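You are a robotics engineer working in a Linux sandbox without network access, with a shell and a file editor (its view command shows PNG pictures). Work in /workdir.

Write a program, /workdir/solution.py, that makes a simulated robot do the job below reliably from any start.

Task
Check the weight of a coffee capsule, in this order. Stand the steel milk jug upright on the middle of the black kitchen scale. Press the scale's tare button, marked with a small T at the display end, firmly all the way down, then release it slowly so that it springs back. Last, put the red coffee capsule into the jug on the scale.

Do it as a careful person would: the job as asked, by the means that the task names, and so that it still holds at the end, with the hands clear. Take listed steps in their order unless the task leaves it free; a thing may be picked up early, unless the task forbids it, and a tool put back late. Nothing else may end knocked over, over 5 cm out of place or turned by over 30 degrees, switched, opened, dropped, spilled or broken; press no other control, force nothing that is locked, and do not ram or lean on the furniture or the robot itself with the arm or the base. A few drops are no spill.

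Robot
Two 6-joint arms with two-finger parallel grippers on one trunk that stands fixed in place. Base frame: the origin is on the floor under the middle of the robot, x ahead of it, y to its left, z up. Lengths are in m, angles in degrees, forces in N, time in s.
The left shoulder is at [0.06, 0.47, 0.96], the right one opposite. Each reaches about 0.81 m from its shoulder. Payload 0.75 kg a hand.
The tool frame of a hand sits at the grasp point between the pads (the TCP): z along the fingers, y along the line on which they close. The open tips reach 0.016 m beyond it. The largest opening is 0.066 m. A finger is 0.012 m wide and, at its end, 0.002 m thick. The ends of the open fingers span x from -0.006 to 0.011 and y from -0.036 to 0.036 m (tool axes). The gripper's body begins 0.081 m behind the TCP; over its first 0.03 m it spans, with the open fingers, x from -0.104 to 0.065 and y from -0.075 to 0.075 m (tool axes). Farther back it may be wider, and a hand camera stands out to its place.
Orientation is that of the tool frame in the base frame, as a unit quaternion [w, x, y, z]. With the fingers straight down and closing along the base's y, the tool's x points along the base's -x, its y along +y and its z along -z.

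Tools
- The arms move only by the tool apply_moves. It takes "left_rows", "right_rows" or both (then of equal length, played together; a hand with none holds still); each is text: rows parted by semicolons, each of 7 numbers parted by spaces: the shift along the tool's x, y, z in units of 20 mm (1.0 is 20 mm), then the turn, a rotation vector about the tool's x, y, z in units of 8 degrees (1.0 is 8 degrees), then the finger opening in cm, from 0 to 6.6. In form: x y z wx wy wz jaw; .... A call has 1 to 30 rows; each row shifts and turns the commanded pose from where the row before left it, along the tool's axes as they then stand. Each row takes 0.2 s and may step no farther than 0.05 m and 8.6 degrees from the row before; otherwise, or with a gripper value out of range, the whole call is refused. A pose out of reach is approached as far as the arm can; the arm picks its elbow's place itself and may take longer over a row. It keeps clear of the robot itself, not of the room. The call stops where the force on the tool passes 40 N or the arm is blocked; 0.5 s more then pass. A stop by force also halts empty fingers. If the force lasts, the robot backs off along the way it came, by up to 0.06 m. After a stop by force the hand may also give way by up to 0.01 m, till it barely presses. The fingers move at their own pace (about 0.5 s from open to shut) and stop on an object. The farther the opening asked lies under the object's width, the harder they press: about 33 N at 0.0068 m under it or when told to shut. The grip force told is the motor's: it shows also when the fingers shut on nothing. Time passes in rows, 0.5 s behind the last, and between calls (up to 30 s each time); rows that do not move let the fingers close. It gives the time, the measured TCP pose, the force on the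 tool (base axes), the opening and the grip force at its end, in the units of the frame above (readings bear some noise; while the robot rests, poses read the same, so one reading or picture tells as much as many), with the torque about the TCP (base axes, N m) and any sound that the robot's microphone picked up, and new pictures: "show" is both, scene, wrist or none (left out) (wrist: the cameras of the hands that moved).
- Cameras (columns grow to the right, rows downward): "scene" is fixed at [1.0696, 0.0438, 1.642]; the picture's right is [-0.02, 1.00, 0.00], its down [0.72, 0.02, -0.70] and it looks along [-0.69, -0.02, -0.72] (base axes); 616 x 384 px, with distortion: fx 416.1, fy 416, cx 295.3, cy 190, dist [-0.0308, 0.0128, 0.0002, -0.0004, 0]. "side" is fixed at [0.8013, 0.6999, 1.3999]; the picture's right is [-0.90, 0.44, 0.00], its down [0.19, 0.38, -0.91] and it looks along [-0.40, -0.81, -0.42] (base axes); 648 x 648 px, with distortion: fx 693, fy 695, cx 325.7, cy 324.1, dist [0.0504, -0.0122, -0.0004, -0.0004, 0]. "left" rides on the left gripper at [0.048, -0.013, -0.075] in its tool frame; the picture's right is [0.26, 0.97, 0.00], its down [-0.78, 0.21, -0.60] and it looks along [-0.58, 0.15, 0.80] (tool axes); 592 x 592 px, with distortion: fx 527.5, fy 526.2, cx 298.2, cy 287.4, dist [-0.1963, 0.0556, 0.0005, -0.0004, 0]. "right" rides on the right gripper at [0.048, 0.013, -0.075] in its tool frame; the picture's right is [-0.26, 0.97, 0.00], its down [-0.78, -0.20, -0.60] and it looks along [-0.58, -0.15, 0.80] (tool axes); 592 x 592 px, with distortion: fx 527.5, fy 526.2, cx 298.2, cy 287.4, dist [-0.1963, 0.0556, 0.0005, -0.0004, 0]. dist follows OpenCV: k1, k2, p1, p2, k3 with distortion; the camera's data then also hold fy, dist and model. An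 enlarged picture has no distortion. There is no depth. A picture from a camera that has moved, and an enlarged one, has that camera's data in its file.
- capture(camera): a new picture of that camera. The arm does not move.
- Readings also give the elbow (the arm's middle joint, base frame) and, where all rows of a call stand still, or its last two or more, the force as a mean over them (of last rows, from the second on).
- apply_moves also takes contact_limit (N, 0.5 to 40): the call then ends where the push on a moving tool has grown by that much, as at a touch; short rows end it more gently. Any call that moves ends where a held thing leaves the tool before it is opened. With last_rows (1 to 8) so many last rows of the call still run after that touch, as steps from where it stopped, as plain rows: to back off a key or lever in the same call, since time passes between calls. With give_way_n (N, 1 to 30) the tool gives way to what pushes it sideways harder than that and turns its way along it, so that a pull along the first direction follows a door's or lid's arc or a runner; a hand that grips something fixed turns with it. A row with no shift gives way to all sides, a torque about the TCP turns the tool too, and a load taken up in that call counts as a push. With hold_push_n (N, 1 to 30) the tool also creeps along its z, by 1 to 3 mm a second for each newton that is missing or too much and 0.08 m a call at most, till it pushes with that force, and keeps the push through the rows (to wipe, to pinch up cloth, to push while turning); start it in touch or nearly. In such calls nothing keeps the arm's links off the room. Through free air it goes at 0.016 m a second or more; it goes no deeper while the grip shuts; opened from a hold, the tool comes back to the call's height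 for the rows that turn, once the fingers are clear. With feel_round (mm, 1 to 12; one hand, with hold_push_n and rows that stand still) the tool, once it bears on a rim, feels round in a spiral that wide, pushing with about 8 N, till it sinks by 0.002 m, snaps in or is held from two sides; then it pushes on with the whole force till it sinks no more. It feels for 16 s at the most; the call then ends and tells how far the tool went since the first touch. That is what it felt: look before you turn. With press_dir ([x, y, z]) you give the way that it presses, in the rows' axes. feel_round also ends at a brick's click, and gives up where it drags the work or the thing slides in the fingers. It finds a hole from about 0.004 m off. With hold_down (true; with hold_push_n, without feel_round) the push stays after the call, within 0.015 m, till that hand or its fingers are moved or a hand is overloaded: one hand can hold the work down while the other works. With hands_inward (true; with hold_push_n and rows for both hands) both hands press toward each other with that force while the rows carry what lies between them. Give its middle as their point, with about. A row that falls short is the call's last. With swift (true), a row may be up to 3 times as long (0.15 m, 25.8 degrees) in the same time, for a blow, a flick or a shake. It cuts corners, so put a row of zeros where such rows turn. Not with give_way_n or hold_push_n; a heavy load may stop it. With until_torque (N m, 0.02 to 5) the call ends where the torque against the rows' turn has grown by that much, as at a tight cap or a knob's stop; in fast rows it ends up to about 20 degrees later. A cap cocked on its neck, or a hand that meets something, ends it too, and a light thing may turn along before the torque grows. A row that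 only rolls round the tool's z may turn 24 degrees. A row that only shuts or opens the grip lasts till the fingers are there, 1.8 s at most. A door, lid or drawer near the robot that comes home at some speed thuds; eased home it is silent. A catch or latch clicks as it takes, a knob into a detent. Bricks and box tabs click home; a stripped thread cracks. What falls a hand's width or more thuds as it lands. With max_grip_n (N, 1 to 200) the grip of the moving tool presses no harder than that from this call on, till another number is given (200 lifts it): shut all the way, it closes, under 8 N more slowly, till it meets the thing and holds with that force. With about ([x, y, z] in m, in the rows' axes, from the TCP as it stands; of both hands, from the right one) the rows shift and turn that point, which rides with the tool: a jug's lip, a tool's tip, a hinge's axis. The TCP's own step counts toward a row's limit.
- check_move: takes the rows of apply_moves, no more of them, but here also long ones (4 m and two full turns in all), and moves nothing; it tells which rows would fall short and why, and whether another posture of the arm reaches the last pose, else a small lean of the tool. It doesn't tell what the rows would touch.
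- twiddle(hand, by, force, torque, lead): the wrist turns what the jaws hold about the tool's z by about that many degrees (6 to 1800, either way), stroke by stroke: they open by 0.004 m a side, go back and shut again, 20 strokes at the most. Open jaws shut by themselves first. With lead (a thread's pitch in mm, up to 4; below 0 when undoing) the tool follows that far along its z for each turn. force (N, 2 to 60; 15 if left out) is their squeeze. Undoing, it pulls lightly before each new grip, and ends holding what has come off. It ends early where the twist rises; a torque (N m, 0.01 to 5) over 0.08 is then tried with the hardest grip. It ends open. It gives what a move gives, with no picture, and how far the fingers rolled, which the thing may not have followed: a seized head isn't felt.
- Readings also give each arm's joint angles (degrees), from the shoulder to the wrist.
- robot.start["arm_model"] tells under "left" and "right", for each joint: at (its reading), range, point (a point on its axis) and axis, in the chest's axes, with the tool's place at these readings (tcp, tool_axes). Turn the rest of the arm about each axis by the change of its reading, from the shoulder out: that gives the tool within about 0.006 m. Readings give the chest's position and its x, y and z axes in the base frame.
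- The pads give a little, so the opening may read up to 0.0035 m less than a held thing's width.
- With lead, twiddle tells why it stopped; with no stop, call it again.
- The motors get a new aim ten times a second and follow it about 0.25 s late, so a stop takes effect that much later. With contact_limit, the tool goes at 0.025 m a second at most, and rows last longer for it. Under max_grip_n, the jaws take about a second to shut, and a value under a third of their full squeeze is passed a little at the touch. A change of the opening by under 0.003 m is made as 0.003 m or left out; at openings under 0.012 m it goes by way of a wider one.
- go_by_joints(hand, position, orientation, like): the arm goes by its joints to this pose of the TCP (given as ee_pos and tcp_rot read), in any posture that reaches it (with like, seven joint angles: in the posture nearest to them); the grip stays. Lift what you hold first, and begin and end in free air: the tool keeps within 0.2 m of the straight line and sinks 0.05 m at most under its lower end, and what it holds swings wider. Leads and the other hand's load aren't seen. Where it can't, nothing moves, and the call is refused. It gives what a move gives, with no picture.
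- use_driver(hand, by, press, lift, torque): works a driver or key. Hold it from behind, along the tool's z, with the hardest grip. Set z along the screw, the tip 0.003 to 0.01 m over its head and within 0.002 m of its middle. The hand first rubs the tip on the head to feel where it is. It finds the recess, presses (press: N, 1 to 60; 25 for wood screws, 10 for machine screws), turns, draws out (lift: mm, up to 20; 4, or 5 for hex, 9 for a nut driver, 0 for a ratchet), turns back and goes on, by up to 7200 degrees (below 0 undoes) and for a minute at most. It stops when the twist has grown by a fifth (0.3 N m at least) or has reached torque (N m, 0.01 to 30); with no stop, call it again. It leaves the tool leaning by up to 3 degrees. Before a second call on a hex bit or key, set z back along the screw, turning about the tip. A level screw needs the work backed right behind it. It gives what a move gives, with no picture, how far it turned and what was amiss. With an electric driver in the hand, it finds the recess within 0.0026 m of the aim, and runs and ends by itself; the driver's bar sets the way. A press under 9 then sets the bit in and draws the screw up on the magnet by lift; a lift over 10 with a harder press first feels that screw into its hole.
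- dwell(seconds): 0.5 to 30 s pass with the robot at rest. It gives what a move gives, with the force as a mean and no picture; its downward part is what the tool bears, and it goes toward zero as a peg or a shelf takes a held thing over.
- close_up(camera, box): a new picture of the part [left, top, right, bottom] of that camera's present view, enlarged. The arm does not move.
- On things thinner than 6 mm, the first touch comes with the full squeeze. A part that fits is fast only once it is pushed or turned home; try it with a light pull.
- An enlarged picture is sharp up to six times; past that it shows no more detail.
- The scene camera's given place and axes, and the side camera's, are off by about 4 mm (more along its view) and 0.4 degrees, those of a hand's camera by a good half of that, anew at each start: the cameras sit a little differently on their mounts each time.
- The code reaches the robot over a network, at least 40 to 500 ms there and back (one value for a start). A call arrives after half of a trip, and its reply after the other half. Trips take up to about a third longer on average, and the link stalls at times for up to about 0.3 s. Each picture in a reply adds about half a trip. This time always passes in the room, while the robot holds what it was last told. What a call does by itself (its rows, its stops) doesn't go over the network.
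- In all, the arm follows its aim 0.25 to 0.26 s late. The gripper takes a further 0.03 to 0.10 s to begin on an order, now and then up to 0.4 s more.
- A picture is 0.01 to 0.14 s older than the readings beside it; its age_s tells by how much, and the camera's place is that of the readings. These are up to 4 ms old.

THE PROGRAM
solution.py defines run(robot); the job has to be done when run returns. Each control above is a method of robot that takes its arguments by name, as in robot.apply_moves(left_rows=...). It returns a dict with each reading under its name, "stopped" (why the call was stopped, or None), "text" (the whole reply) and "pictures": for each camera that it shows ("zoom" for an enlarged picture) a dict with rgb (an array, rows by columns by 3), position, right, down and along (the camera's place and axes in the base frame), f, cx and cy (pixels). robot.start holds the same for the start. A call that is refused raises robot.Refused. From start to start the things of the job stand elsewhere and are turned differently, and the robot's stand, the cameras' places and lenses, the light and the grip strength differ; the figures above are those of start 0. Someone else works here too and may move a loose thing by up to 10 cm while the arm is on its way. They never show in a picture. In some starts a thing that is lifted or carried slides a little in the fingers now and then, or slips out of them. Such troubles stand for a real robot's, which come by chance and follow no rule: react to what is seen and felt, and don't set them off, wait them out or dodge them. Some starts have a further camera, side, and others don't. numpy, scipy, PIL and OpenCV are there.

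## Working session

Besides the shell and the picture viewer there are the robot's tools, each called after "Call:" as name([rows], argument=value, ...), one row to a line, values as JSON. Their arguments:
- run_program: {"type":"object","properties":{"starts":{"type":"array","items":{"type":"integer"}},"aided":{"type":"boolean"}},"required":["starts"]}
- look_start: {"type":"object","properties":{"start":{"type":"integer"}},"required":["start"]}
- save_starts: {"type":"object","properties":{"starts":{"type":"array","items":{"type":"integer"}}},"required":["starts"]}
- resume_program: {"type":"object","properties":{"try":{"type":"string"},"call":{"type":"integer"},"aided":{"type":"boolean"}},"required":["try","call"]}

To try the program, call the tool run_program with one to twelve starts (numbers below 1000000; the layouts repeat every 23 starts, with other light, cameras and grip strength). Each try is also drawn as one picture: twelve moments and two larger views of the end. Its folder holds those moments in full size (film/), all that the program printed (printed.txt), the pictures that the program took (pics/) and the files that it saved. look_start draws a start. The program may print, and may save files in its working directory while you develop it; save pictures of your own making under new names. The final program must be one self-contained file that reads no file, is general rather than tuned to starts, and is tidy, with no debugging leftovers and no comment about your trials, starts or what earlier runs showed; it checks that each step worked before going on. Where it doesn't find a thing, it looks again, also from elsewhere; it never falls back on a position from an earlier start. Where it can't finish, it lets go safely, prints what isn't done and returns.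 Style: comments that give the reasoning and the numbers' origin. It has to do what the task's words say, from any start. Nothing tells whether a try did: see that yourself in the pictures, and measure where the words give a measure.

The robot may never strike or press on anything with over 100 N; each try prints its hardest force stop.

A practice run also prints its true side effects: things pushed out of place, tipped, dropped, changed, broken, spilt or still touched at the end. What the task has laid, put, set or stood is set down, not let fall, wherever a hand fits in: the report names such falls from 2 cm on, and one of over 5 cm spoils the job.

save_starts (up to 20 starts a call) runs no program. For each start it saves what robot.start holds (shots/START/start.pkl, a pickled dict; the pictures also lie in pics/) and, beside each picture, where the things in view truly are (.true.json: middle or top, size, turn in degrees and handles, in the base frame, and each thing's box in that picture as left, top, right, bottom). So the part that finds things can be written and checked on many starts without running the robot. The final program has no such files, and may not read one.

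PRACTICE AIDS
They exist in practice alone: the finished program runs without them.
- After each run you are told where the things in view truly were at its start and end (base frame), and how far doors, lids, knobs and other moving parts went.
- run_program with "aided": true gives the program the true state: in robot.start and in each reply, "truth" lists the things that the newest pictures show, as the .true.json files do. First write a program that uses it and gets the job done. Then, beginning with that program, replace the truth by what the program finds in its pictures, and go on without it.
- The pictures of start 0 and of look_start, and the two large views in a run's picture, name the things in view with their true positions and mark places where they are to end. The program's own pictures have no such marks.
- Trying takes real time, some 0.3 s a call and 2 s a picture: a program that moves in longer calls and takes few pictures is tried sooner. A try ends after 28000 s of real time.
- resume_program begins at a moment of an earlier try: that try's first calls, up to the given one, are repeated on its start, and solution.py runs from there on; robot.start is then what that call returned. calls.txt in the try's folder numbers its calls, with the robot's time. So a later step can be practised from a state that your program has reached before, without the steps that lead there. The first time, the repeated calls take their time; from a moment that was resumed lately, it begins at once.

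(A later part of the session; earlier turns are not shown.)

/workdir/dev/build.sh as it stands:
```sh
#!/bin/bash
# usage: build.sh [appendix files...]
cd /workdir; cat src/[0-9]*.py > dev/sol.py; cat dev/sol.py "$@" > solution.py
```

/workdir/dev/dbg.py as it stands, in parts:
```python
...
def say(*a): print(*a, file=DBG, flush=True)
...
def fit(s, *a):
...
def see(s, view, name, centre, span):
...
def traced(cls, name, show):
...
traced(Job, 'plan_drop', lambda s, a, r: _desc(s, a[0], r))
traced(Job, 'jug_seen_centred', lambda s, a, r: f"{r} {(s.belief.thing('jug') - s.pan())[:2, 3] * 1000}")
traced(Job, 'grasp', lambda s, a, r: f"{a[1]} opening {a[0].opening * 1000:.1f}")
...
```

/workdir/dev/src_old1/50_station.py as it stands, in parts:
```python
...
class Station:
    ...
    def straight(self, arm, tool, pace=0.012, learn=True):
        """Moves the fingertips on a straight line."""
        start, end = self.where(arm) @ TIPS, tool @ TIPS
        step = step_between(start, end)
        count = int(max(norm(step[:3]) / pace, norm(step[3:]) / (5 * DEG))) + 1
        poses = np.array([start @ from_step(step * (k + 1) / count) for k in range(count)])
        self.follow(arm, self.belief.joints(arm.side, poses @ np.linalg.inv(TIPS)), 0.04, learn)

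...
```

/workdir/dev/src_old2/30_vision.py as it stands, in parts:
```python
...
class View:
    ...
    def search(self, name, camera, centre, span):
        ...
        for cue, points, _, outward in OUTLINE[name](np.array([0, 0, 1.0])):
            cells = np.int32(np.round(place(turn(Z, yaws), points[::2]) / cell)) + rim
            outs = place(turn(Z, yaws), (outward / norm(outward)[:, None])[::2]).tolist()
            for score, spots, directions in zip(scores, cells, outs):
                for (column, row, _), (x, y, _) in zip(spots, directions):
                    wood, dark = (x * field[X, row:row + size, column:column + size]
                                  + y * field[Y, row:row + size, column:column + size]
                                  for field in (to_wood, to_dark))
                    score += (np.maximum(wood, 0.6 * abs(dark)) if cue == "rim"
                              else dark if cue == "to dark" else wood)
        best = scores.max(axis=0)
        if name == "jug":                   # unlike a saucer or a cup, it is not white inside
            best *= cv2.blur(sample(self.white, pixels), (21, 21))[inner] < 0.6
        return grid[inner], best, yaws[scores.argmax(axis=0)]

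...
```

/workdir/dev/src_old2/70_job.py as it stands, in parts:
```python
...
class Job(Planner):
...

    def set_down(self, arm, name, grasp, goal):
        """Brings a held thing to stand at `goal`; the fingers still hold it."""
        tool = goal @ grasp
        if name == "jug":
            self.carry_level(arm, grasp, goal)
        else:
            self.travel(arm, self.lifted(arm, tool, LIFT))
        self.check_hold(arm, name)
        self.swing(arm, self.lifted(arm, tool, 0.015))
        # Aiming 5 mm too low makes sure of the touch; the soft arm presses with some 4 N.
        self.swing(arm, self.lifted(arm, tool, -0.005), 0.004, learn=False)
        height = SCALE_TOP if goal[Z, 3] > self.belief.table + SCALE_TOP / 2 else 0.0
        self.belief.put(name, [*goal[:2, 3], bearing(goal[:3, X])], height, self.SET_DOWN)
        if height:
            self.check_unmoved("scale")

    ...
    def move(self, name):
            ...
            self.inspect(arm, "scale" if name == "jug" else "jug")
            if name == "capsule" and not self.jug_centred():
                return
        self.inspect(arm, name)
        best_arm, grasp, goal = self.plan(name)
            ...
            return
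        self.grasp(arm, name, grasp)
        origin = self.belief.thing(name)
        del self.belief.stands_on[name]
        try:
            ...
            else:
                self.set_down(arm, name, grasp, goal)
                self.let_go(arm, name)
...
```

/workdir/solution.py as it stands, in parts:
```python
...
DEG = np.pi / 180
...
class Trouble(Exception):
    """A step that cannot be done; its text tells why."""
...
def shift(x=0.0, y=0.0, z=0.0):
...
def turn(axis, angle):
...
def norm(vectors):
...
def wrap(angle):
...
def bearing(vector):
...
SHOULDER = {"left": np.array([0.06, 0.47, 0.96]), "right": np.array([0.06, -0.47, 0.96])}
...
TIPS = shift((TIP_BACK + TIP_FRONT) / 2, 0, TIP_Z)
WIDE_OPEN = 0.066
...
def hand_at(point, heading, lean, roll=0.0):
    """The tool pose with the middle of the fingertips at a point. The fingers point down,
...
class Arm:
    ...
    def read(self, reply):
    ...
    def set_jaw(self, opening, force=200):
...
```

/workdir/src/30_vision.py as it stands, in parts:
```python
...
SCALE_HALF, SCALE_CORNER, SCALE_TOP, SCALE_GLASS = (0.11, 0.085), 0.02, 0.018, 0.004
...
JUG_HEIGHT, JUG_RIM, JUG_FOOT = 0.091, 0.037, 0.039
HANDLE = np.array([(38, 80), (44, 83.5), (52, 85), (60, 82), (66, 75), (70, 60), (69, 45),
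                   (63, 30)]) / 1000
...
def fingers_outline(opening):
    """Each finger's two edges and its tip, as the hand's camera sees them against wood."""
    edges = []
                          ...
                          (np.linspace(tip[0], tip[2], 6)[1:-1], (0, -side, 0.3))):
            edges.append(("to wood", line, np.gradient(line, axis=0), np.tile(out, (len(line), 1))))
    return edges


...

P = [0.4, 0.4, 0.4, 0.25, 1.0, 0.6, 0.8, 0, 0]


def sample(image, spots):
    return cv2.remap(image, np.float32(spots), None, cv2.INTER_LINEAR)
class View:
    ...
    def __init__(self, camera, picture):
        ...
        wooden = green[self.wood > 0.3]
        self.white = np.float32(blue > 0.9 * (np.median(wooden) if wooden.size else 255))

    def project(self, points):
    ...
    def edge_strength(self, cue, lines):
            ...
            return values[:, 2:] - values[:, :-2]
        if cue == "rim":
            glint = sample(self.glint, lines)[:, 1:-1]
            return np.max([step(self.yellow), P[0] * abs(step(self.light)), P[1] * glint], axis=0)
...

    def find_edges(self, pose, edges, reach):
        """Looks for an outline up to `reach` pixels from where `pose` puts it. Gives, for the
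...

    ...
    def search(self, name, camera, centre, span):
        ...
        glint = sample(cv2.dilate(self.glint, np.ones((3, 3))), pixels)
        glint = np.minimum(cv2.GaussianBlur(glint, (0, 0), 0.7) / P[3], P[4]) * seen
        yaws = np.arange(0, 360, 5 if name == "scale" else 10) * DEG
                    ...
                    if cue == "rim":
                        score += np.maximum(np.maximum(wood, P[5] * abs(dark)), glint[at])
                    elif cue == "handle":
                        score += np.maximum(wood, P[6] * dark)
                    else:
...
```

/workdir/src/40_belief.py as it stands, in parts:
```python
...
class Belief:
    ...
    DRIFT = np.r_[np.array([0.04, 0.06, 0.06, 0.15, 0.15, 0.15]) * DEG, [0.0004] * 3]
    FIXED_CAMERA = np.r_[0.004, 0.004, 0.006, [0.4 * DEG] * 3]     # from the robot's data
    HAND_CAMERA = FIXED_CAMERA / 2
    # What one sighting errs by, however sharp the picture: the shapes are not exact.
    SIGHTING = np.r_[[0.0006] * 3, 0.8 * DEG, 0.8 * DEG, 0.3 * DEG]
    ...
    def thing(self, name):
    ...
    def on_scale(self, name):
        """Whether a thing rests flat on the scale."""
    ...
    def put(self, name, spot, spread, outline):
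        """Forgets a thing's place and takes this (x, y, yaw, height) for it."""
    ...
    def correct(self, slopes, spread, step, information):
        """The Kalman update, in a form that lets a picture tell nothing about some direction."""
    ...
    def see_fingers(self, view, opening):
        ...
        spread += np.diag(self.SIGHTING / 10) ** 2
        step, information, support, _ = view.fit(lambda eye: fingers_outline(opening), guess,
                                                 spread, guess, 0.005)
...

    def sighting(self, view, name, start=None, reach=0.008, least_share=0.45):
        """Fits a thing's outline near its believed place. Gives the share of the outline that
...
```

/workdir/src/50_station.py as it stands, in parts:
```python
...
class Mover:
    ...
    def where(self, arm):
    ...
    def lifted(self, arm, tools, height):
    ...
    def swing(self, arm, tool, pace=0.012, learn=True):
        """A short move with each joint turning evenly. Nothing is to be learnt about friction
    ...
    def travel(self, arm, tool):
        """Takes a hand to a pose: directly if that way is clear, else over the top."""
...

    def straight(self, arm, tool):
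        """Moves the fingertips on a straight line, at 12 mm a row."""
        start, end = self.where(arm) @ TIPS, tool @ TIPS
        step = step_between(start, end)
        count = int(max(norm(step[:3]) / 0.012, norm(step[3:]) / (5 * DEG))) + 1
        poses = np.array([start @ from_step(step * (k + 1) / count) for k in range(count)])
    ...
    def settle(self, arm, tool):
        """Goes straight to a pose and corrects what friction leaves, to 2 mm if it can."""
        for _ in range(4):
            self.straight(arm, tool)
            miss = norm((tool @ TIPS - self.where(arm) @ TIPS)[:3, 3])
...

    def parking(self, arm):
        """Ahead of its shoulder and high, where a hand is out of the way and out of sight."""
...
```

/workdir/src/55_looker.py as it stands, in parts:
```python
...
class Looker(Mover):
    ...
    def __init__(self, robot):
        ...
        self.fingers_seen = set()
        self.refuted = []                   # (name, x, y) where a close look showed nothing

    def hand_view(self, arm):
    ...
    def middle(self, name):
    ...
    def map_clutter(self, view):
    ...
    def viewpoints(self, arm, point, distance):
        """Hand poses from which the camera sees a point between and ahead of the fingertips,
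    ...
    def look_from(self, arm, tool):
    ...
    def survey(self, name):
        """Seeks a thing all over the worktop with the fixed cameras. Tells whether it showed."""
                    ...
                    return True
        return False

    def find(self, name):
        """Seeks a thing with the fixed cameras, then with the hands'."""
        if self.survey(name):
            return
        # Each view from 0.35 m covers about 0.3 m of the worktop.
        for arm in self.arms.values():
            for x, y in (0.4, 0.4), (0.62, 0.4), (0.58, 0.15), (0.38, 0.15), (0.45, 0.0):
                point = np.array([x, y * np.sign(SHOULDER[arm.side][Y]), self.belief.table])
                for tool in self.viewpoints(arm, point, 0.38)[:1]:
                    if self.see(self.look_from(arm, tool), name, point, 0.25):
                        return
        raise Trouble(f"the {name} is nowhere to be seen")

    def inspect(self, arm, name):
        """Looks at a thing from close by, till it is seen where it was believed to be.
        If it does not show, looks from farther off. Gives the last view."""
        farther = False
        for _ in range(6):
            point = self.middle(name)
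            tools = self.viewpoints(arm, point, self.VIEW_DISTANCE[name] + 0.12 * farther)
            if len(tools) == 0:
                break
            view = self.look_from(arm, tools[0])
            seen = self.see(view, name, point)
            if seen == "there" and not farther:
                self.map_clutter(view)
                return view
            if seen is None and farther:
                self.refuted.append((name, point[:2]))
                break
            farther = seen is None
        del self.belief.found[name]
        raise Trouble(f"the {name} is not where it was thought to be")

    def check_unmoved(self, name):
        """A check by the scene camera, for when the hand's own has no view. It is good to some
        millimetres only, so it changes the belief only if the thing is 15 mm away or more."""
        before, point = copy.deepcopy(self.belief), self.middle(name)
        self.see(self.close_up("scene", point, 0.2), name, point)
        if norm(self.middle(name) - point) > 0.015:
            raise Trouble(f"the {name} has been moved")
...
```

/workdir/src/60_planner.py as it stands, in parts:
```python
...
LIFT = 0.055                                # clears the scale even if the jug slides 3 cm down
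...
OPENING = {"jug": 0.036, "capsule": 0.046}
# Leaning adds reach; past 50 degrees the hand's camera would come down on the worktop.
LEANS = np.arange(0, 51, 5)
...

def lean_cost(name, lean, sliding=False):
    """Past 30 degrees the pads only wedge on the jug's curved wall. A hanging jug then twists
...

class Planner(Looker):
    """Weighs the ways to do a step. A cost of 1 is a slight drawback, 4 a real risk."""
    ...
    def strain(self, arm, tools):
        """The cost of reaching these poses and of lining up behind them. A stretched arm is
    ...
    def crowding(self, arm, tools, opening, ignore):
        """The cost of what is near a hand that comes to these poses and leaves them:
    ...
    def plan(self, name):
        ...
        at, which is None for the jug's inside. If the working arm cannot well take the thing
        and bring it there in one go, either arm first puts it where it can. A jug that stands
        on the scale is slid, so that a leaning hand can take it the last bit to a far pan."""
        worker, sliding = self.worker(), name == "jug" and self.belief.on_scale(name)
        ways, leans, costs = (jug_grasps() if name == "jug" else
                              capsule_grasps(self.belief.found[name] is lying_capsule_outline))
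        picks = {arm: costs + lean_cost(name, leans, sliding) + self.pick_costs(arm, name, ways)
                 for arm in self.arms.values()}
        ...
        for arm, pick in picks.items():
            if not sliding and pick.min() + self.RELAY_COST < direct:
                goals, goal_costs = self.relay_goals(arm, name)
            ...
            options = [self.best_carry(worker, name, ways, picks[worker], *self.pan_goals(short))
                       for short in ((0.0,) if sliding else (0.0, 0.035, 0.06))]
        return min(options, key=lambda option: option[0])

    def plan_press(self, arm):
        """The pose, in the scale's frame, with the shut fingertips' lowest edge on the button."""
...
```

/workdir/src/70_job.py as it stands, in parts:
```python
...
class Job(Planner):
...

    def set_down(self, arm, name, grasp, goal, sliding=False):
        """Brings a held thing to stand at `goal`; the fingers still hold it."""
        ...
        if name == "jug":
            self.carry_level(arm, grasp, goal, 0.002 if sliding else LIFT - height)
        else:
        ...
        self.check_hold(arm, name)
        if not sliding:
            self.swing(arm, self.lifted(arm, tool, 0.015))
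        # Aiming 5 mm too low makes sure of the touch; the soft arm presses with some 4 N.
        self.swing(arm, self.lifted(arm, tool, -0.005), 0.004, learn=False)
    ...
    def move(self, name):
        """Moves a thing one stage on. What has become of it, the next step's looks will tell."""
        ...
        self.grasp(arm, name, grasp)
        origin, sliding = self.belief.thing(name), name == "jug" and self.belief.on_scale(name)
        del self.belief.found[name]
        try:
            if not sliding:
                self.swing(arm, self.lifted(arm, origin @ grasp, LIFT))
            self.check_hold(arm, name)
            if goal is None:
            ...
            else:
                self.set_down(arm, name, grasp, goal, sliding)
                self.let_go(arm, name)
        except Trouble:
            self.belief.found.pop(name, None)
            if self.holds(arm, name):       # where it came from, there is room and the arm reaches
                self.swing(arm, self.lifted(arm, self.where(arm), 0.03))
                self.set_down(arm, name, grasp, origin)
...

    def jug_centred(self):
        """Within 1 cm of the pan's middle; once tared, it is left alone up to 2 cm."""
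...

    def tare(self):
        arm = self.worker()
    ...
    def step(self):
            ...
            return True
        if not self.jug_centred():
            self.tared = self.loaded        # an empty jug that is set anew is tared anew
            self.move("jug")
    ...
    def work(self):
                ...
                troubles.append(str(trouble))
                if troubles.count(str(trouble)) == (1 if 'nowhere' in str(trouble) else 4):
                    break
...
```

```bash
cd /workdir; python3 - <<'EOF'
def sub(p, pairs):
    s=open(p).read()
    for a,b in pairs:
        if isinstance(a,tuple):
            i=s.index(a[0]); j=s.index(a[1],i); s=s[:i]+b+s[j:]
        else:
            assert s.count(a)==1,(p,a,s.count(a)); s=s.replace(a,b)
    open(p,'w').write(s)

sub('src/30_vision.py',[
("P = [0.4, 0.4, 0.4, 0.25, 1.0, 0.6, 0.8, 0, 0]\n\n\n",""),
("""as the hand's camera sees them against wood.""","""as the hand's camera sees them."""),
("""            edges.append(("to wood", line, np.gradient(line, axis=0), np.tile(out, (len(line), 1))))""",
 """            edges.append(("finger", line, np.gradient(line, axis=0), np.tile(out, (len(line), 1))))"""),
("""        self.white = np.float32(blue > 0.9 * (np.median(wooden) if wooden.size else 255))
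""","""        level = np.median(wooden) if wooden.size else 255
        self.white, self.shade = np.float32(blue > 0.9 * level), green / level
"""),
(("        if cue == \"rim\":\n            glint","    def find_edges"),
'''        # Steel shows by its lack of colour, or less surely by its brightness. A finger's faces
        # differ too little in `shade` to be taken for its outline.
        return {"to wood": lambda: step(self.yellow),
                "to dark": lambda: -step(self.light),
                "from red": lambda: step(self.unred),
                "finger": lambda: 0.3 * step(self.shade),
                "handle": lambda: np.maximum(step(self.yellow), -0.4 * step(self.light)),
                "rim": lambda: np.maximum(step(self.yellow), 0.4 * np.maximum(
                    abs(step(self.light)), sample(self.glint, lines)[:, 1:-1]))}[cue]()

'''),
("cv2.GaussianBlur(glint, (0, 0), 0.7) / P[3], P[4]) * seen","cv2.GaussianBlur(glint, (0, 0), 0.7) / 0.25, 1) * seen"),
("P[5] * abs(dark)","0.6 * abs(dark)"),("P[6] * dark","0.8 * dark"),
])
sub('src/40_belief.py',[
("""    FIXED_CAMERA = np.r_[0.004, 0.004, 0.006, [0.4 * DEG] * 3]     # from the robot's data
    HAND_CAMERA = FIXED_CAMERA / 2
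""","""    FIXED_CAMERA = np.r_[0.004, 0.004, 0.008, [0.4 * DEG] * 3]     # from the robot's data
    HAND_CAMERA = 0.65 * FIXED_CAMERA
"""),
(("        step, information, support, _ = view.fit(lambda eye: fingers","    def sighting"),
'''        # The fingers are so near that they may show 40 pixels off: too far for a single fit.
        starts = shift(*np.reshape(np.meshgrid(*np.outer((4, 4, 6), (-1, 0, 1)) / 1000), (3, -1)))
        step, information, support, _ = max(
            (view.fit(lambda eye: fingers_outline(opening), guess, spread, start @ guess, 0.003)
             for start in starts), key=lambda fit: fit[2])
        if support > 0.75:                  # a wrong match gets one finger right, so about 0.5
            self.correct(slopes, spread, step, information)
        return support > 0.75

'''),
])
sub('src/50_station.py',[
(("        for _ in range(4):\n            self.straight","    def parking"),
'''        learnt = arm.lead_range.copy()
        for _ in range(4):
            self.straight(arm, tool)
            miss = norm((tool @ TIPS - self.where(arm) @ TIPS)[:3, 3])
            if not 0.002 < miss < 0.014:    # friction and load leave about a centimetre at most
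                break
        if miss > 0.007:
            arm.lead_range = learnt
            raise Trouble(f"something holds the {arm.side} hand back")

'''),
])
sub('src/55_looker.py',[
("""        self.refuted = []                   # (name, x, y) where a close look showed nothing
""","""        self.refuted = []                   # names and places where a close look showed nothing
        self.lost_at = {}                   # where the hand was when a thing left it
"""),
(("    def find(self, name)","    def check_unmoved"),
'''    def find(self, name):
        """Seeks a thing with the fixed cameras, then with the hands': first where it was lost,
        then all over. Each view from 0.38 m covers about 0.3 m of the worktop."""
        if self.survey(name):
            return
        looks = [self.lost_at.pop(name)] if name in self.lost_at else []
        for arm in self.arms.values():
            looks += [(arm, (x, y * np.sign(SHOULDER[arm.side][Y]))) for x, y in (
                (0.45, 0.0), (0.38, 0.15), (0.58, 0.15), (0.62, 0.4), (0.4, 0.4))]
        for arm, spot in looks:
            point = np.r_[spot, self.belief.table]
            for tool in self.viewpoints(arm, point, 0.38)[:1]:
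                if self.see(self.look_from(arm, tool), name, point, 0.25):
                    return
        raise Trouble(f"the {name} is nowhere to be seen")

    def inspect(self, arm, name):
        """Looks at a thing from close by, till it is seen where it was believed to be.
        If it does not show, looks from farther off. Gives the last view."""
        farther = False
        for attempt in range(6):
            point = self.middle(name)
            tools = self.viewpoints(arm, point, self.VIEW_DISTANCE[name] + 0.12 * farther)
            if len(tools) == 0:
                break
            # The fingers do not show against the black scale; another view may show them.
            choice = 0 if arm.side in self.fingers_seen else 5 * attempt % len(tools)
            view = self.look_from(arm, tools[choice])
            seen = self.see(view, name, point)
            if seen == "there" and not farther and (arm.side in self.fingers_seen or attempt > 2):
                self.map_clutter(view)
                return view
            if seen is None and farther:
                break
            farther = seen is None
        self.refuted.append((name, point[:2]))
        del self.belief.found[name]
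        raise Trouble(f"the {name} is not where it was thought to be")

'''),
])
sub('src/60_planner.py',[
(("def lean_cost","class Planner"),
'''def lean_cost(name, lean):
    """Past 30 degrees the pads only wedge on the jug's curved wall, and it twists in them."""
    return 0.7 * lean + (name == "jug") * np.maximum(lean / (6 * DEG) - 4.5, 0) ** 2


'''),
("""        and bring it there in one go, either arm first puts it where it can. A jug that stands
        on the scale is slid, so that a leaning hand can take it the last bit to a far pan.\"\"\"
        worker, sliding = self.worker(), name == "jug" and self.belief.on_scale(name)
""","""        and bring it there in one go, either arm first puts it where it can. If the pan is far,
        the jug is set on the scale short of it, to be pushed the rest of the way.\"\"\"
        worker = self.worker()
"""),
("lean_cost(name, leans, sliding)","lean_cost(name, leans)"),
("if not sliding and pick.min()","if pick.min()"),
("for short in ((0.0,) if sliding else (0.0, 0.035, 0.06))]","for short in (0.0, 0.035, 0.06)]"),
("    def plan_press(self, arm):",'''    def plan_push(self, arm):
        """The first and last pose of a push of the jug to the pan's middle; None if there is no
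        easy one. The open fingertips cradle it, which centres it between them. They bear on it
        25 mm up, where it cannot tip, and come down behind the reach of its handle."""
        jug, pan = self.belief.thing("jug")[:3, 3], self.pan()[:3, 3]
        # The tips' upper corners lead their middle by 5 mm.
        cradle = np.sqrt(JUG_FOOT ** 2 - (PUSH_OPENING / 2) ** 2) + 0.005
        behind = np.array([[-HANDLE[:, 0].max() - 0.02, 0, 0.025], [-cradle, 0, 0.025]])
        tools = (shift(*np.transpose([jug, pan])) @ turn(Z, bearing(pan - jug))
                 @ hand_at(behind, 0, 45 * DEG))
        cost = self.strain(arm, tools).max() + self.crowding(arm, tools, PUSH_OPENING, ["jug"]).max()
        return tools if cost < 4 else None

    def plan_press(self, arm):'''),
("""# Leaning adds reach;""","""PUSH_OPENING = 0.056                        # the tips then meet the jug 45 degrees to each side
# Leaning adds reach;"""),
])
sub('src/70_job.py',[
("def set_down(self, arm, name, grasp, goal, sliding=False):","def set_down(self, arm, name, grasp, goal):"),
("0.002 if sliding else LIFT - height","LIFT - height"),
("""        if not sliding:
            self.swing(arm, self.lifted(arm, tool, 0.015))
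""","""        self.swing(arm, self.lifted(arm, tool, 0.015))
"""),
("""        origin, sliding = self.belief.thing(name), name == "jug" and self.belief.on_scale(name)
""","""        origin = self.belief.thing(name)
"""),
("""            if not sliding:
                self.swing(arm, self.lifted(arm, origin @ grasp, LIFT))
""","""            self.swing(arm, self.lifted(arm, origin @ grasp, LIFT))
"""),
("self.set_down(arm, name, grasp, goal, sliding)","self.set_down(arm, name, grasp, goal)"),
("""            self.belief.found.pop(name, None)
""","""            self.belief.found.pop(name, None)
            self.lost_at[name] = arm, self.where(arm)[:2, 3]
"""),
(("    def jug_centred(self)","    def tare(self)"),
'''    def push_jug(self):
        """Slides a jug that stands on the scale to the middle. Tells whether it could."""
        arm = self.worker()
        tools = self.plan_push(arm) if self.belief.on_scale("jug") else None
        if tools is None:
            return False
        self.travel(arm, self.lifted(arm, tools[0], LIFT))
        self.check_unmoved("jug")
        arm.set_jaw(PUSH_OPENING)
        self.settle(arm, tools[0])
        self.straight(arm, tools[1], 0.006)
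        self.belief.put("jug", [*self.pan()[:2, 3], self.belief["jug"][2], SCALE_TOP], self.SET_DOWN,
                        jug_outline)
        arm.set_jaw(WIDE_OPEN)
        self.straight(arm, tools[0])
        return True

    def jug_centred(self):
        """Within 12 mm of the pan's middle; once tared, it is left alone up to 2 cm."""
        off = norm(self.belief.thing("jug")[:3, 3] - self.pan()[:3, 3])
        return self.belief.on_scale("jug") and off < (0.02 if self.tared else 0.012)

'''),
(("        if not self.jug_centred():\n            self.tared","        return False\n\n    def back_off"),
'''        if self.belief.on_scale("jug") and not (self.tared and self.jug_centred()):
            self.inspect(self.worker(), "jug")
            self.inspect(self.worker(), "scale")
        if not self.jug_centred():
            self.tared = self.loaded        # an empty jug that is set anew is tared anew
            if not self.push_jug():
                self.move("jug")
        elif not self.tared:
            self.tare()
        elif not self.loaded:
            self.move("capsule")
'''),
("== (1 if 'nowhere' in str(trouble) else 4):","== 4:"),
])
sub('src/50_station.py',[
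('''    def straight(self, arm, tool):
        """Moves the fingertips on a straight line, at 12 mm a row."""''','''    def straight(self, arm, tool, pace=0.012):
        """Moves the fingertips on a straight line, at `pace` metres a row."""'''),
("norm(step[:3]) / 0.012,","norm(step[:3]) / pace,"),
])
sub('dev/dbg.py',[
("""traced(Job, 'jug_seen_centred', lambda s, a, r: f"{r} {(s.belief.thing('jug') - s.pan())[:2, 3] * 1000}")""",
"""traced(Job, 'plan_push', lambda s, a, r: f"{r is not None} off {(s.belief.thing('jug') - s.pan())[:2, 3] * 1000} alpha {wrap(s.belief['jug'][2] - bearing((s.belief.thing('jug') - s.pan())[:3, 3])) / DEG:.0f}")
_tare = Job.tare
def tare(s):
    t = SPY[0].truth
    say('TARE off', (s.belief.thing('jug') - s.pan())[:2, 3] * 1000, 'true', (t['jug'][:2] - t['scale'][:2] - .018 * np.array([np.cos(t['scale'][2]), np.sin(t['scale'][2])])) * 1000 if 'jug' in t and 'scale' in t else ''); _tare(s)
Job.tare = tare
traced(Belief, 'see_fingers', lambda s, a, r: f"{a[0].camera} {r} {s[a[0].camera + ' camera'][:3] * 1000}")"""),
])
EOF
dev/build.sh dev/dbg.py; python3 -c "import ast;ast.parse(open('solution.py').read())"; sed -n '/def step(self)/,/def back_off/p' src/70_job.py
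```

```text
    def step(self):
        """Does the next thing that is due. Tells whether the job is done."""
        for name in "scale", "jug":
            if name not in self.belief.found:
                self.find(name)
        if "capsule" not in self.belief.found and not self.loaded:
            self.loaded = self.tared and self.capsule_in_jug()
            if not self.loaded:
                self.find("capsule")
        if self.loaded and self.jug_centred():
            return True
        if self.belief.on_scale("jug") and not (self.tared and self.jug_centred()):
            self.inspect(self.worker(), "jug")
            self.inspect(self.worker(), "scale")
        if not self.jug_centred():
            self.tared = self.loaded        # an empty jug that is set anew is tared anew
            if not self.push_jug():
                self.move("jug")
        elif not self.tared:
            self.tare()
        elif not self.loaded:
            self.move("capsule")
        return False

    def back_off(self):
```

Call:
run_program(starts=[21,2,7,8,12,15], aided=true)

```text
start 21: the program ran to its end; ended at 183 s after 115 calls; force stops 0; side effects: none; picture: runs/019_start21/film.png
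truly, at the start (base frame, m): milk pitcher middle [0.432, -0.093, 0.945], turned -68.0 degrees; kitchen scale pan top [0.628, 0.093, 0.918], turned -90.0 degrees; kitchen scale tare button middle [0.524, 0.038, 0.919], slid to -0.0 (shut 0.0, open 0.002); coffee capsule middle [0.626, -0.074, 0.913], turned -148.0 degrees; kitchen scale middle [0.61, 0.093, 0.909], turned -90.0 degrees
truly, at the end (base frame, m): milk pitcher middle [0.64, 0.093, 0.963], turned -37.0 degrees; kitchen scale pan top [0.628, 0.093, 0.918], turned -90.0 degrees; kitchen scale tare button middle [0.524, 0.038, 0.919], slid to -0.0 (shut 0.0, open 0.002); coffee capsule middle [0.63, 0.11, 0.935], turned -152.0 degrees; teaspoon middle [0.62, -0.48, 0.907], turned -6.0 degrees
truly, parts that move: kitchen scale tare button slides from 0 (shut) to 2 (open) mm: -0 at the start, -0 to 2 on the way, -0 at the end
Done.

start 2: the program ran to its end; ended at 212 s after 123 calls; force stops 0; side effects: none; picture: runs/019_start2/film.png
truly, at the start (base frame, m): milk pitcher middle [0.452, -0.164, 0.945], turned -52.0 degrees; kitchen scale pan top [0.616, 0.03, 0.918], turned -90.0 degrees; kitchen scale tare button middle [0.512, -0.025, 0.919], slid to -0.0 (shut 0.0, open 0.002); coffee capsule middle [0.666, -0.11, 0.913], turned -135.0 degrees; saucer middle [0.608, -0.27, 0.91], turned -90.0 degrees; kitchen scale middle [0.598, 0.03, 0.909], turned -90.0 degrees
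truly, at the end (base frame, m): milk pitcher middle [0.618, 0.012, 0.963], turned -67.0 degrees; kitchen scale pan top [0.616, 0.03, 0.918], turned -90.0 degrees; kitchen scale tare button middle [0.512, -0.025, 0.919], slid to -0.0 (shut 0.0, open 0.002); coffee capsule middle [0.623, 0.018, 0.936], turned -102.0 degrees
truly, parts that move: kitchen scale tare button slides from 0 (shut) to 2 (open) mm: -0 at the start, -0 to 2 on the way, -0 at the end
Done.

start 7: the program ran to its end; ended at 219 s after 126 calls; force stops 0; side effects: none; picture: runs/019_start7/film.png
truly, at the start (base frame, m): milk pitcher middle [0.362, -0.122, 0.945], turned 136.0 degrees; kitchen scale pan top [0.628, 0.117, 0.918], turned -90.0 degrees; kitchen scale tare button middle [0.524, 0.062, 0.919], slid to -0.0 (shut 0.0, open 0.002); coffee capsule middle [0.45, 0.063, 0.913], turned 159.0 degrees; teaspoon middle [0.62, -0.38, 0.907], turned -6.0 degrees
truly, at the end (base frame, m): milk pitcher middle [0.613, 0.131, 0.963], turned 131.0 degrees; kitchen scale pan top [0.628, 0.117, 0.918], turned -90.0 degrees; kitchen scale tare button middle [0.524, 0.062, 0.919], slid to -0.0 (shut 0.0, open 0.002); coffee capsule middle [0.621, 0.114, 0.936], turned -11.0 degrees; teaspoon middle [0.62, -0.38, 0.907], turned -6.0 degrees
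truly, parts that move: kitchen scale tare button slides from 0 (shut) to 2 (open) mm: -0 at the start, -0 to 2 on the way, -0 at the end
Trouble: the left arm stopped in row 9 (left hand): the held thing left the tool; the commanded pose is now the measured one.
Done.

start 8: the program ran to its end; ended at 223 s after 119 calls; force stops 0; side effects: none; picture: runs/019_start8/film.png
truly, at the start (base frame, m): milk pitcher middle [0.427, -0.088, 0.945], turned 69.0 degrees; kitchen scale pan top [0.685, 0.18, 0.918], turned -90.0 degrees; kitchen scale tare button middle [0.581, 0.125, 0.919], slid to -0.0 (shut 0.0, open 0.002); coffee capsule middle [0.656, 0.035, 0.913], turned -68.0 degrees
truly, at the end (base frame, m): milk pitcher middle [0.677, 0.198, 0.963], turned 105.0 degrees; kitchen scale pan top [0.685, 0.18, 0.918], turned -90.0 degrees; kitchen scale tare button middle [0.581, 0.125, 0.919], slid to -0.0 (shut 0.0, open 0.002); coffee capsule middle [0.681, 0.181, 0.935], turned -55.0 degrees
truly, parts that move: kitchen scale tare button slides from 0 (shut) to 2 (open) mm: -0 at the start, -0 to 2 on the way, -0 at the end
Trouble: the jug has been moved.
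Done.

start 12: the program ran to its end; ended at 156 s after 103 calls; force stops 0; side effects: none; picture: runs/019_start12/film.png
truly, at the start (base frame, m): milk pitcher middle [0.459, -0.115, 0.945], turned 146.0 degrees; kitchen scale pan top [0.692, 0.18, 0.918], turned -90.0 degrees; kitchen scale tare button middle [0.588, 0.125, 0.919], slid to -0.0 (shut 0.0, open 0.002); coffee capsule middle [0.506, 0.001, 0.913], turned 61.0 degrees
truly, at the end (base frame, m): milk pitcher middle [0.712, 0.166, 0.963], turned 131.0 degrees; kitchen scale tare button middle [0.588, 0.125, 0.919], slid to -0.0 (shut 0.0, open 0.002); coffee capsule middle [0.506, 0.001, 0.913], turned 61.0 degrees
truly, parts that move: kitchen scale tare button slides from 0 (shut) to 2 (open) mm: -0 at the start, -0 to -0 on the way, -0 at the end
Trouble: the jug has been moved.
Trouble: neither hand has a safe way to move the jug.
Trouble: neither hand has a safe way to move the jug.
Trouble: neither hand has a safe way to move the jug.
Trouble: neither hand has a safe way to move the jug.
Not done: the jug is not on the middle of the scale; the scale is not tared; the capsule is not in the jug.

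start 15: the program ran to its end; ended at 178 s after 107 calls; force stops 0; side effects: none; picture: runs/019_start15/film.png
truly, at the start (base frame, m): milk pitcher middle [0.521, -0.041, 0.945], turned 91.0 degrees; kitchen scale pan top [0.694, 0.18, 0.918], turned -90.0 degrees; kitchen scale tare button middle [0.59, 0.125, 0.919], slid to -0.0 (shut 0.0, open 0.002); coffee capsule middle [0.617, 0.025, 0.913], turned 54.0 degrees
truly, at the end (base frame, m): milk pitcher middle [0.685, 0.198, 0.963], turned 109.0 degrees; kitchen scale pan top [0.694, 0.18, 0.918], turned -90.0 degrees; kitchen scale tare button middle [0.59, 0.125, 0.919], slid to -0.0 (shut 0.0, open 0.002); coffee capsule middle [0.694, 0.179, 0.935], turned 66.0 degrees
truly, parts that move: kitchen scale tare button slides from 0 (shut) to 2 (open) mm: -0 at the start, -0 to 2 on the way, -0 at the end
Done.
```

```bash
cd /workdir; for s in 21 2 7 8 12 15; do echo == $s; grep -E "PLAN_PUSH|TARE|SEE_FING|TROUBLE" runs/019_start$s/debug.txt | cut -c1-150; done; sed -n '/PLAN_PUSH/,$p' runs/019_start12/debug.txt | head -30 | cut -c1-190
```

```text
== 21
SEE_FINGERS #12 left True [ 0.6  2.9 -7. ]
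PLAN_PUSH #33 True off [-57.2  40.5] alpha 172
TARE off [-1.   8.3] true [-2.  10.5]
SEE_FINGERS #67 right True [ 2.4 -0.1  3.8]
== 2
SEE_FINGERS #12 right True [ 1.8  2.7 -1. ]
SEE_FINGERS #29 left True [ 1.2  4.4 -4.7]
PLAN_PUSH #49 True off [-48.1  28. ] alpha 149
TARE off [-5.  -0.6] true [-4.8 -1.9]
== 7
SEE_FINGERS #12 right True [ 0.1  2.1 -1.4]
SEE_FINGERS #29 left True [-2.1 -1.  -3.1]
TROUBLE the left arm stopped in row 9 (left hand): the held thing left the tool; the commanded pose is now the measured one
PLAN_PUSH #69 True off [-48.3  24.3] alpha -21
TARE off [-4.2  1.3] true [-3.5  0.8]
== 8
SEE_FINGERS #12 right True [ 0.8 -1.3 -2.8]
TROUBLE the jug has been moved
SEE_FINGERS #38 left True [-0.6  0.8 -4.2]
PLAN_PUSH #60 True off [-51.5  18.4] alpha -26
TARE off [-5.2  1.5] true [-3.5  1.1]
== 12
SEE_FINGERS #12 right True [-1.4  0.9 -0.7]
SEE_FINGERS #29 left True [-1.9 -0.  -2.3]
PLAN_PUSH #49 True off [-49.7  13.3] alpha -34
TROUBLE the jug has been moved
PLAN_PUSH #58 False off [ 31.  -26.8] alpha 171
TROUBLE neither hand has a safe way to move the jug
PLAN_PUSH #70 False off [ 30.7 -26.4] alpha 171
TROUBLE neither hand has a safe way to move the jug
PLAN_PUSH #82 False off [ 30.5 -26.2] alpha 171
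TROUBLE neither hand has a safe way to move the jug
PLAN_PUSH #94 False off [ 30.4 -26.1] alpha 171
TROUBLE neither hand has a safe way to move the jug
== 15
SEE_FINGERS #12 right True [1.9 0.2 0.4]
SEE_FINGERS #30 left True [-1.4  1.3  1.4]
PLAN_PUSH #50 True off [-48.5  14.6] alpha -28
TARE off [-3.2  0.4] true [-3.3  1.5]
PLAN_PUSH #49 True off [-49.7  13.3] alpha -34
  #50 t88 left to [554. 220. 999.] miss [-1.6 -1.8 -6. ] bend 90 open 66.0 F [-3.6, 2.2, 1.9]
 #51 SEE scene jug moved 0.06/1.0 0.85/1.0 0.23/1.0 ..53 max 0.91/1.0 jug_o z18 tilt0 chg [ 49.8 -25.1  -0.2] err [-1.7 10.3 -1.2] table 899.6
TROUBLE the jug has been moved
  #52 t93 left to [ 544.  223. 1069.] miss [-0.9 -1.  -0.8] bend 90 open 66.0 F [7.0, -5.1, -2.7]
  #53 t95 left to [ 601.  198. 1064.] miss [1.1 0.6 2.8] bend 45 open 66.0 F [-19.0, 7.8, -8.1]
 #54 SEE left jug moved 0.00/0.0 0.81/1.0 0.12/0.7 ..53 max 0.81/1.0 jug_o z18 tilt0 chg [ 31.2 -15.2  -0.5] err [-0.2 10.3 -0.7] table 899.6
  #55 t102 left to [ 629.  185. 1056.] miss [-0.9  2.4  2.3] bend 43 open 66.0 F [-18.4, 10.2, -6.1]
 #56 SEE left jug there 0.74/1.0  chg [-0.2 -0.   0.1] err [-0.4 10.2 -0.6] table 899.6
  #57 t104 left to [ 516.  225. 1079.] miss [ 0.8 -0.8  1.6] bend 50 open 66.0 F [18.8, -9.2, 6.3]
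 #58 SEE left scale there 0.84/0.9  chg [ 0.2 -0.2  0. ] err [0.4 9.7 0.1] table 899.6
PLAN_PUSH #58 False off [ 31.  -26.8] alpha 171
  #59 t107 left to [ 302.  463. 1151.] miss [-0.4 -1.1  0.9] bend 77 open 66.0 F [11.0, -1.2, 8.0]
PLAN #61 none
  #62 t111 left to [ 516.  225. 1078.] miss [-0.6  2.5 -1. ] bend 51 open 66.0 F [-16.1, 8.6, -6.3]
 #63 SEE left scale there 0.88/0.9  chg [ 0.1 -0.1  0. ] err [0.5 9.5 0.1] table 899.7
  #64 t113 left to [ 629.  185. 1056.] miss [-0.1 -1.4  0.3] bend 42 open 66.0 F [-19.1, 8.5, -5.5]
 #65 SEE left jug there 0.78/1.0  chg [-0.1  0.1  0.1] err [-0.1 10.2 -0.5] table 899.7
PLAN #65 none
TROUBLE neither hand has a safe way to move the jug
  #66 t114 left to [ 627.  184. 1068.] miss [ 3.2 -0.6 -0.5] bend 42 open 66.0 F [21.1, -11.0, 4.0]
  #67 t115 left to [ 629.  185. 1057.] miss [-1.   1.3 -1.3] bend 44 open 66.0 F [12.5, -7.2, 6.8]
 #68 SEE left jug there 0.78/1.0  chg [-0.1 -0.   0. ] err [-0.2 10.2 -0.5] table 899.7
  #69 t117 left to [ 516.  225. 1079.] miss [-0.9 -0.7  1.6] bend 50 open 66.0 F [18.6, -9.3, 7.1]
 #70 SEE left scale there 0.85/0.9  chg [ 0.1 -0.1  0. ] err [0.7 9.2 0.2] table 899.8
PLAN_PUSH #70 False off [ 30.7 -26.4] alpha 171
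  #71 t120 left to [ 302.  463. 1151.] miss [-0.7 -1.7  1.5] bend 77 open 66.0 F [9.2, -2.1, 8.1]
PLAN #73 none
  #74 t124 left to [ 516.  225. 1079.] miss [-0.3  2.2 -0.7] bend 50 open 66.0 F [-14.3, 8.4, -7.6]
 #75 SEE left scale there 0.84/0.9  chg [ 0.1 -0.1 -0. ] err [0.7 9.2 0.2] table 899.9
```

View /workdir/runs/019_start12/film.png

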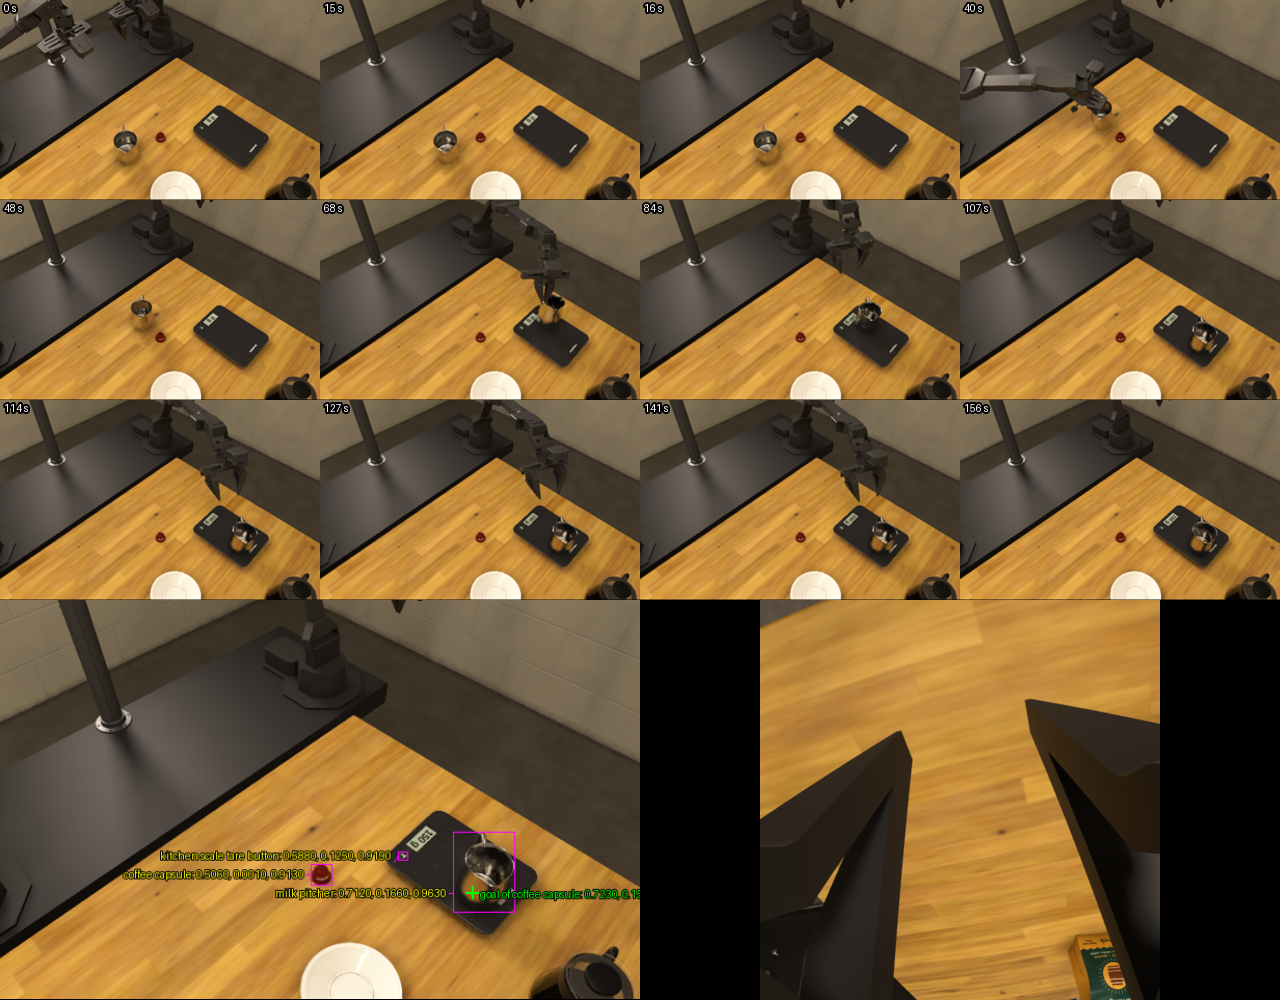

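```bash
cd /workdir; cat > dev/a_direct.py <<'EOF'

_pg = Job.pan_goals
def pg(s, short):
    g, c = _pg(s, short); return g, c + 20 * (short > 0)
Job.pan_goals = pg
Job.WORST_COST = 25
_pp = Job.plan_push
def stop(s, *a):
    t = SPY[0].truth; pan = t['scale'][:2] + .018 * np.array([np.cos(t['scale'][2]), np.sin(t['scale'][2])])
    u = pan - SHOULDER['left'][:2]; d = norm(u); u /= d; e = (t['jug'][:2] - pan) * 1000
    print('RESULT dist %.3f radial %.1f lateral %.1f' % (d, e @ u, e @ (-u[1], u[0]))); raise KeyError
Job.tare = Job.plan_push = stop
EOF
dev/build.sh dev/dbg.py dev/a_direct.py
```

```text
(no output)
```

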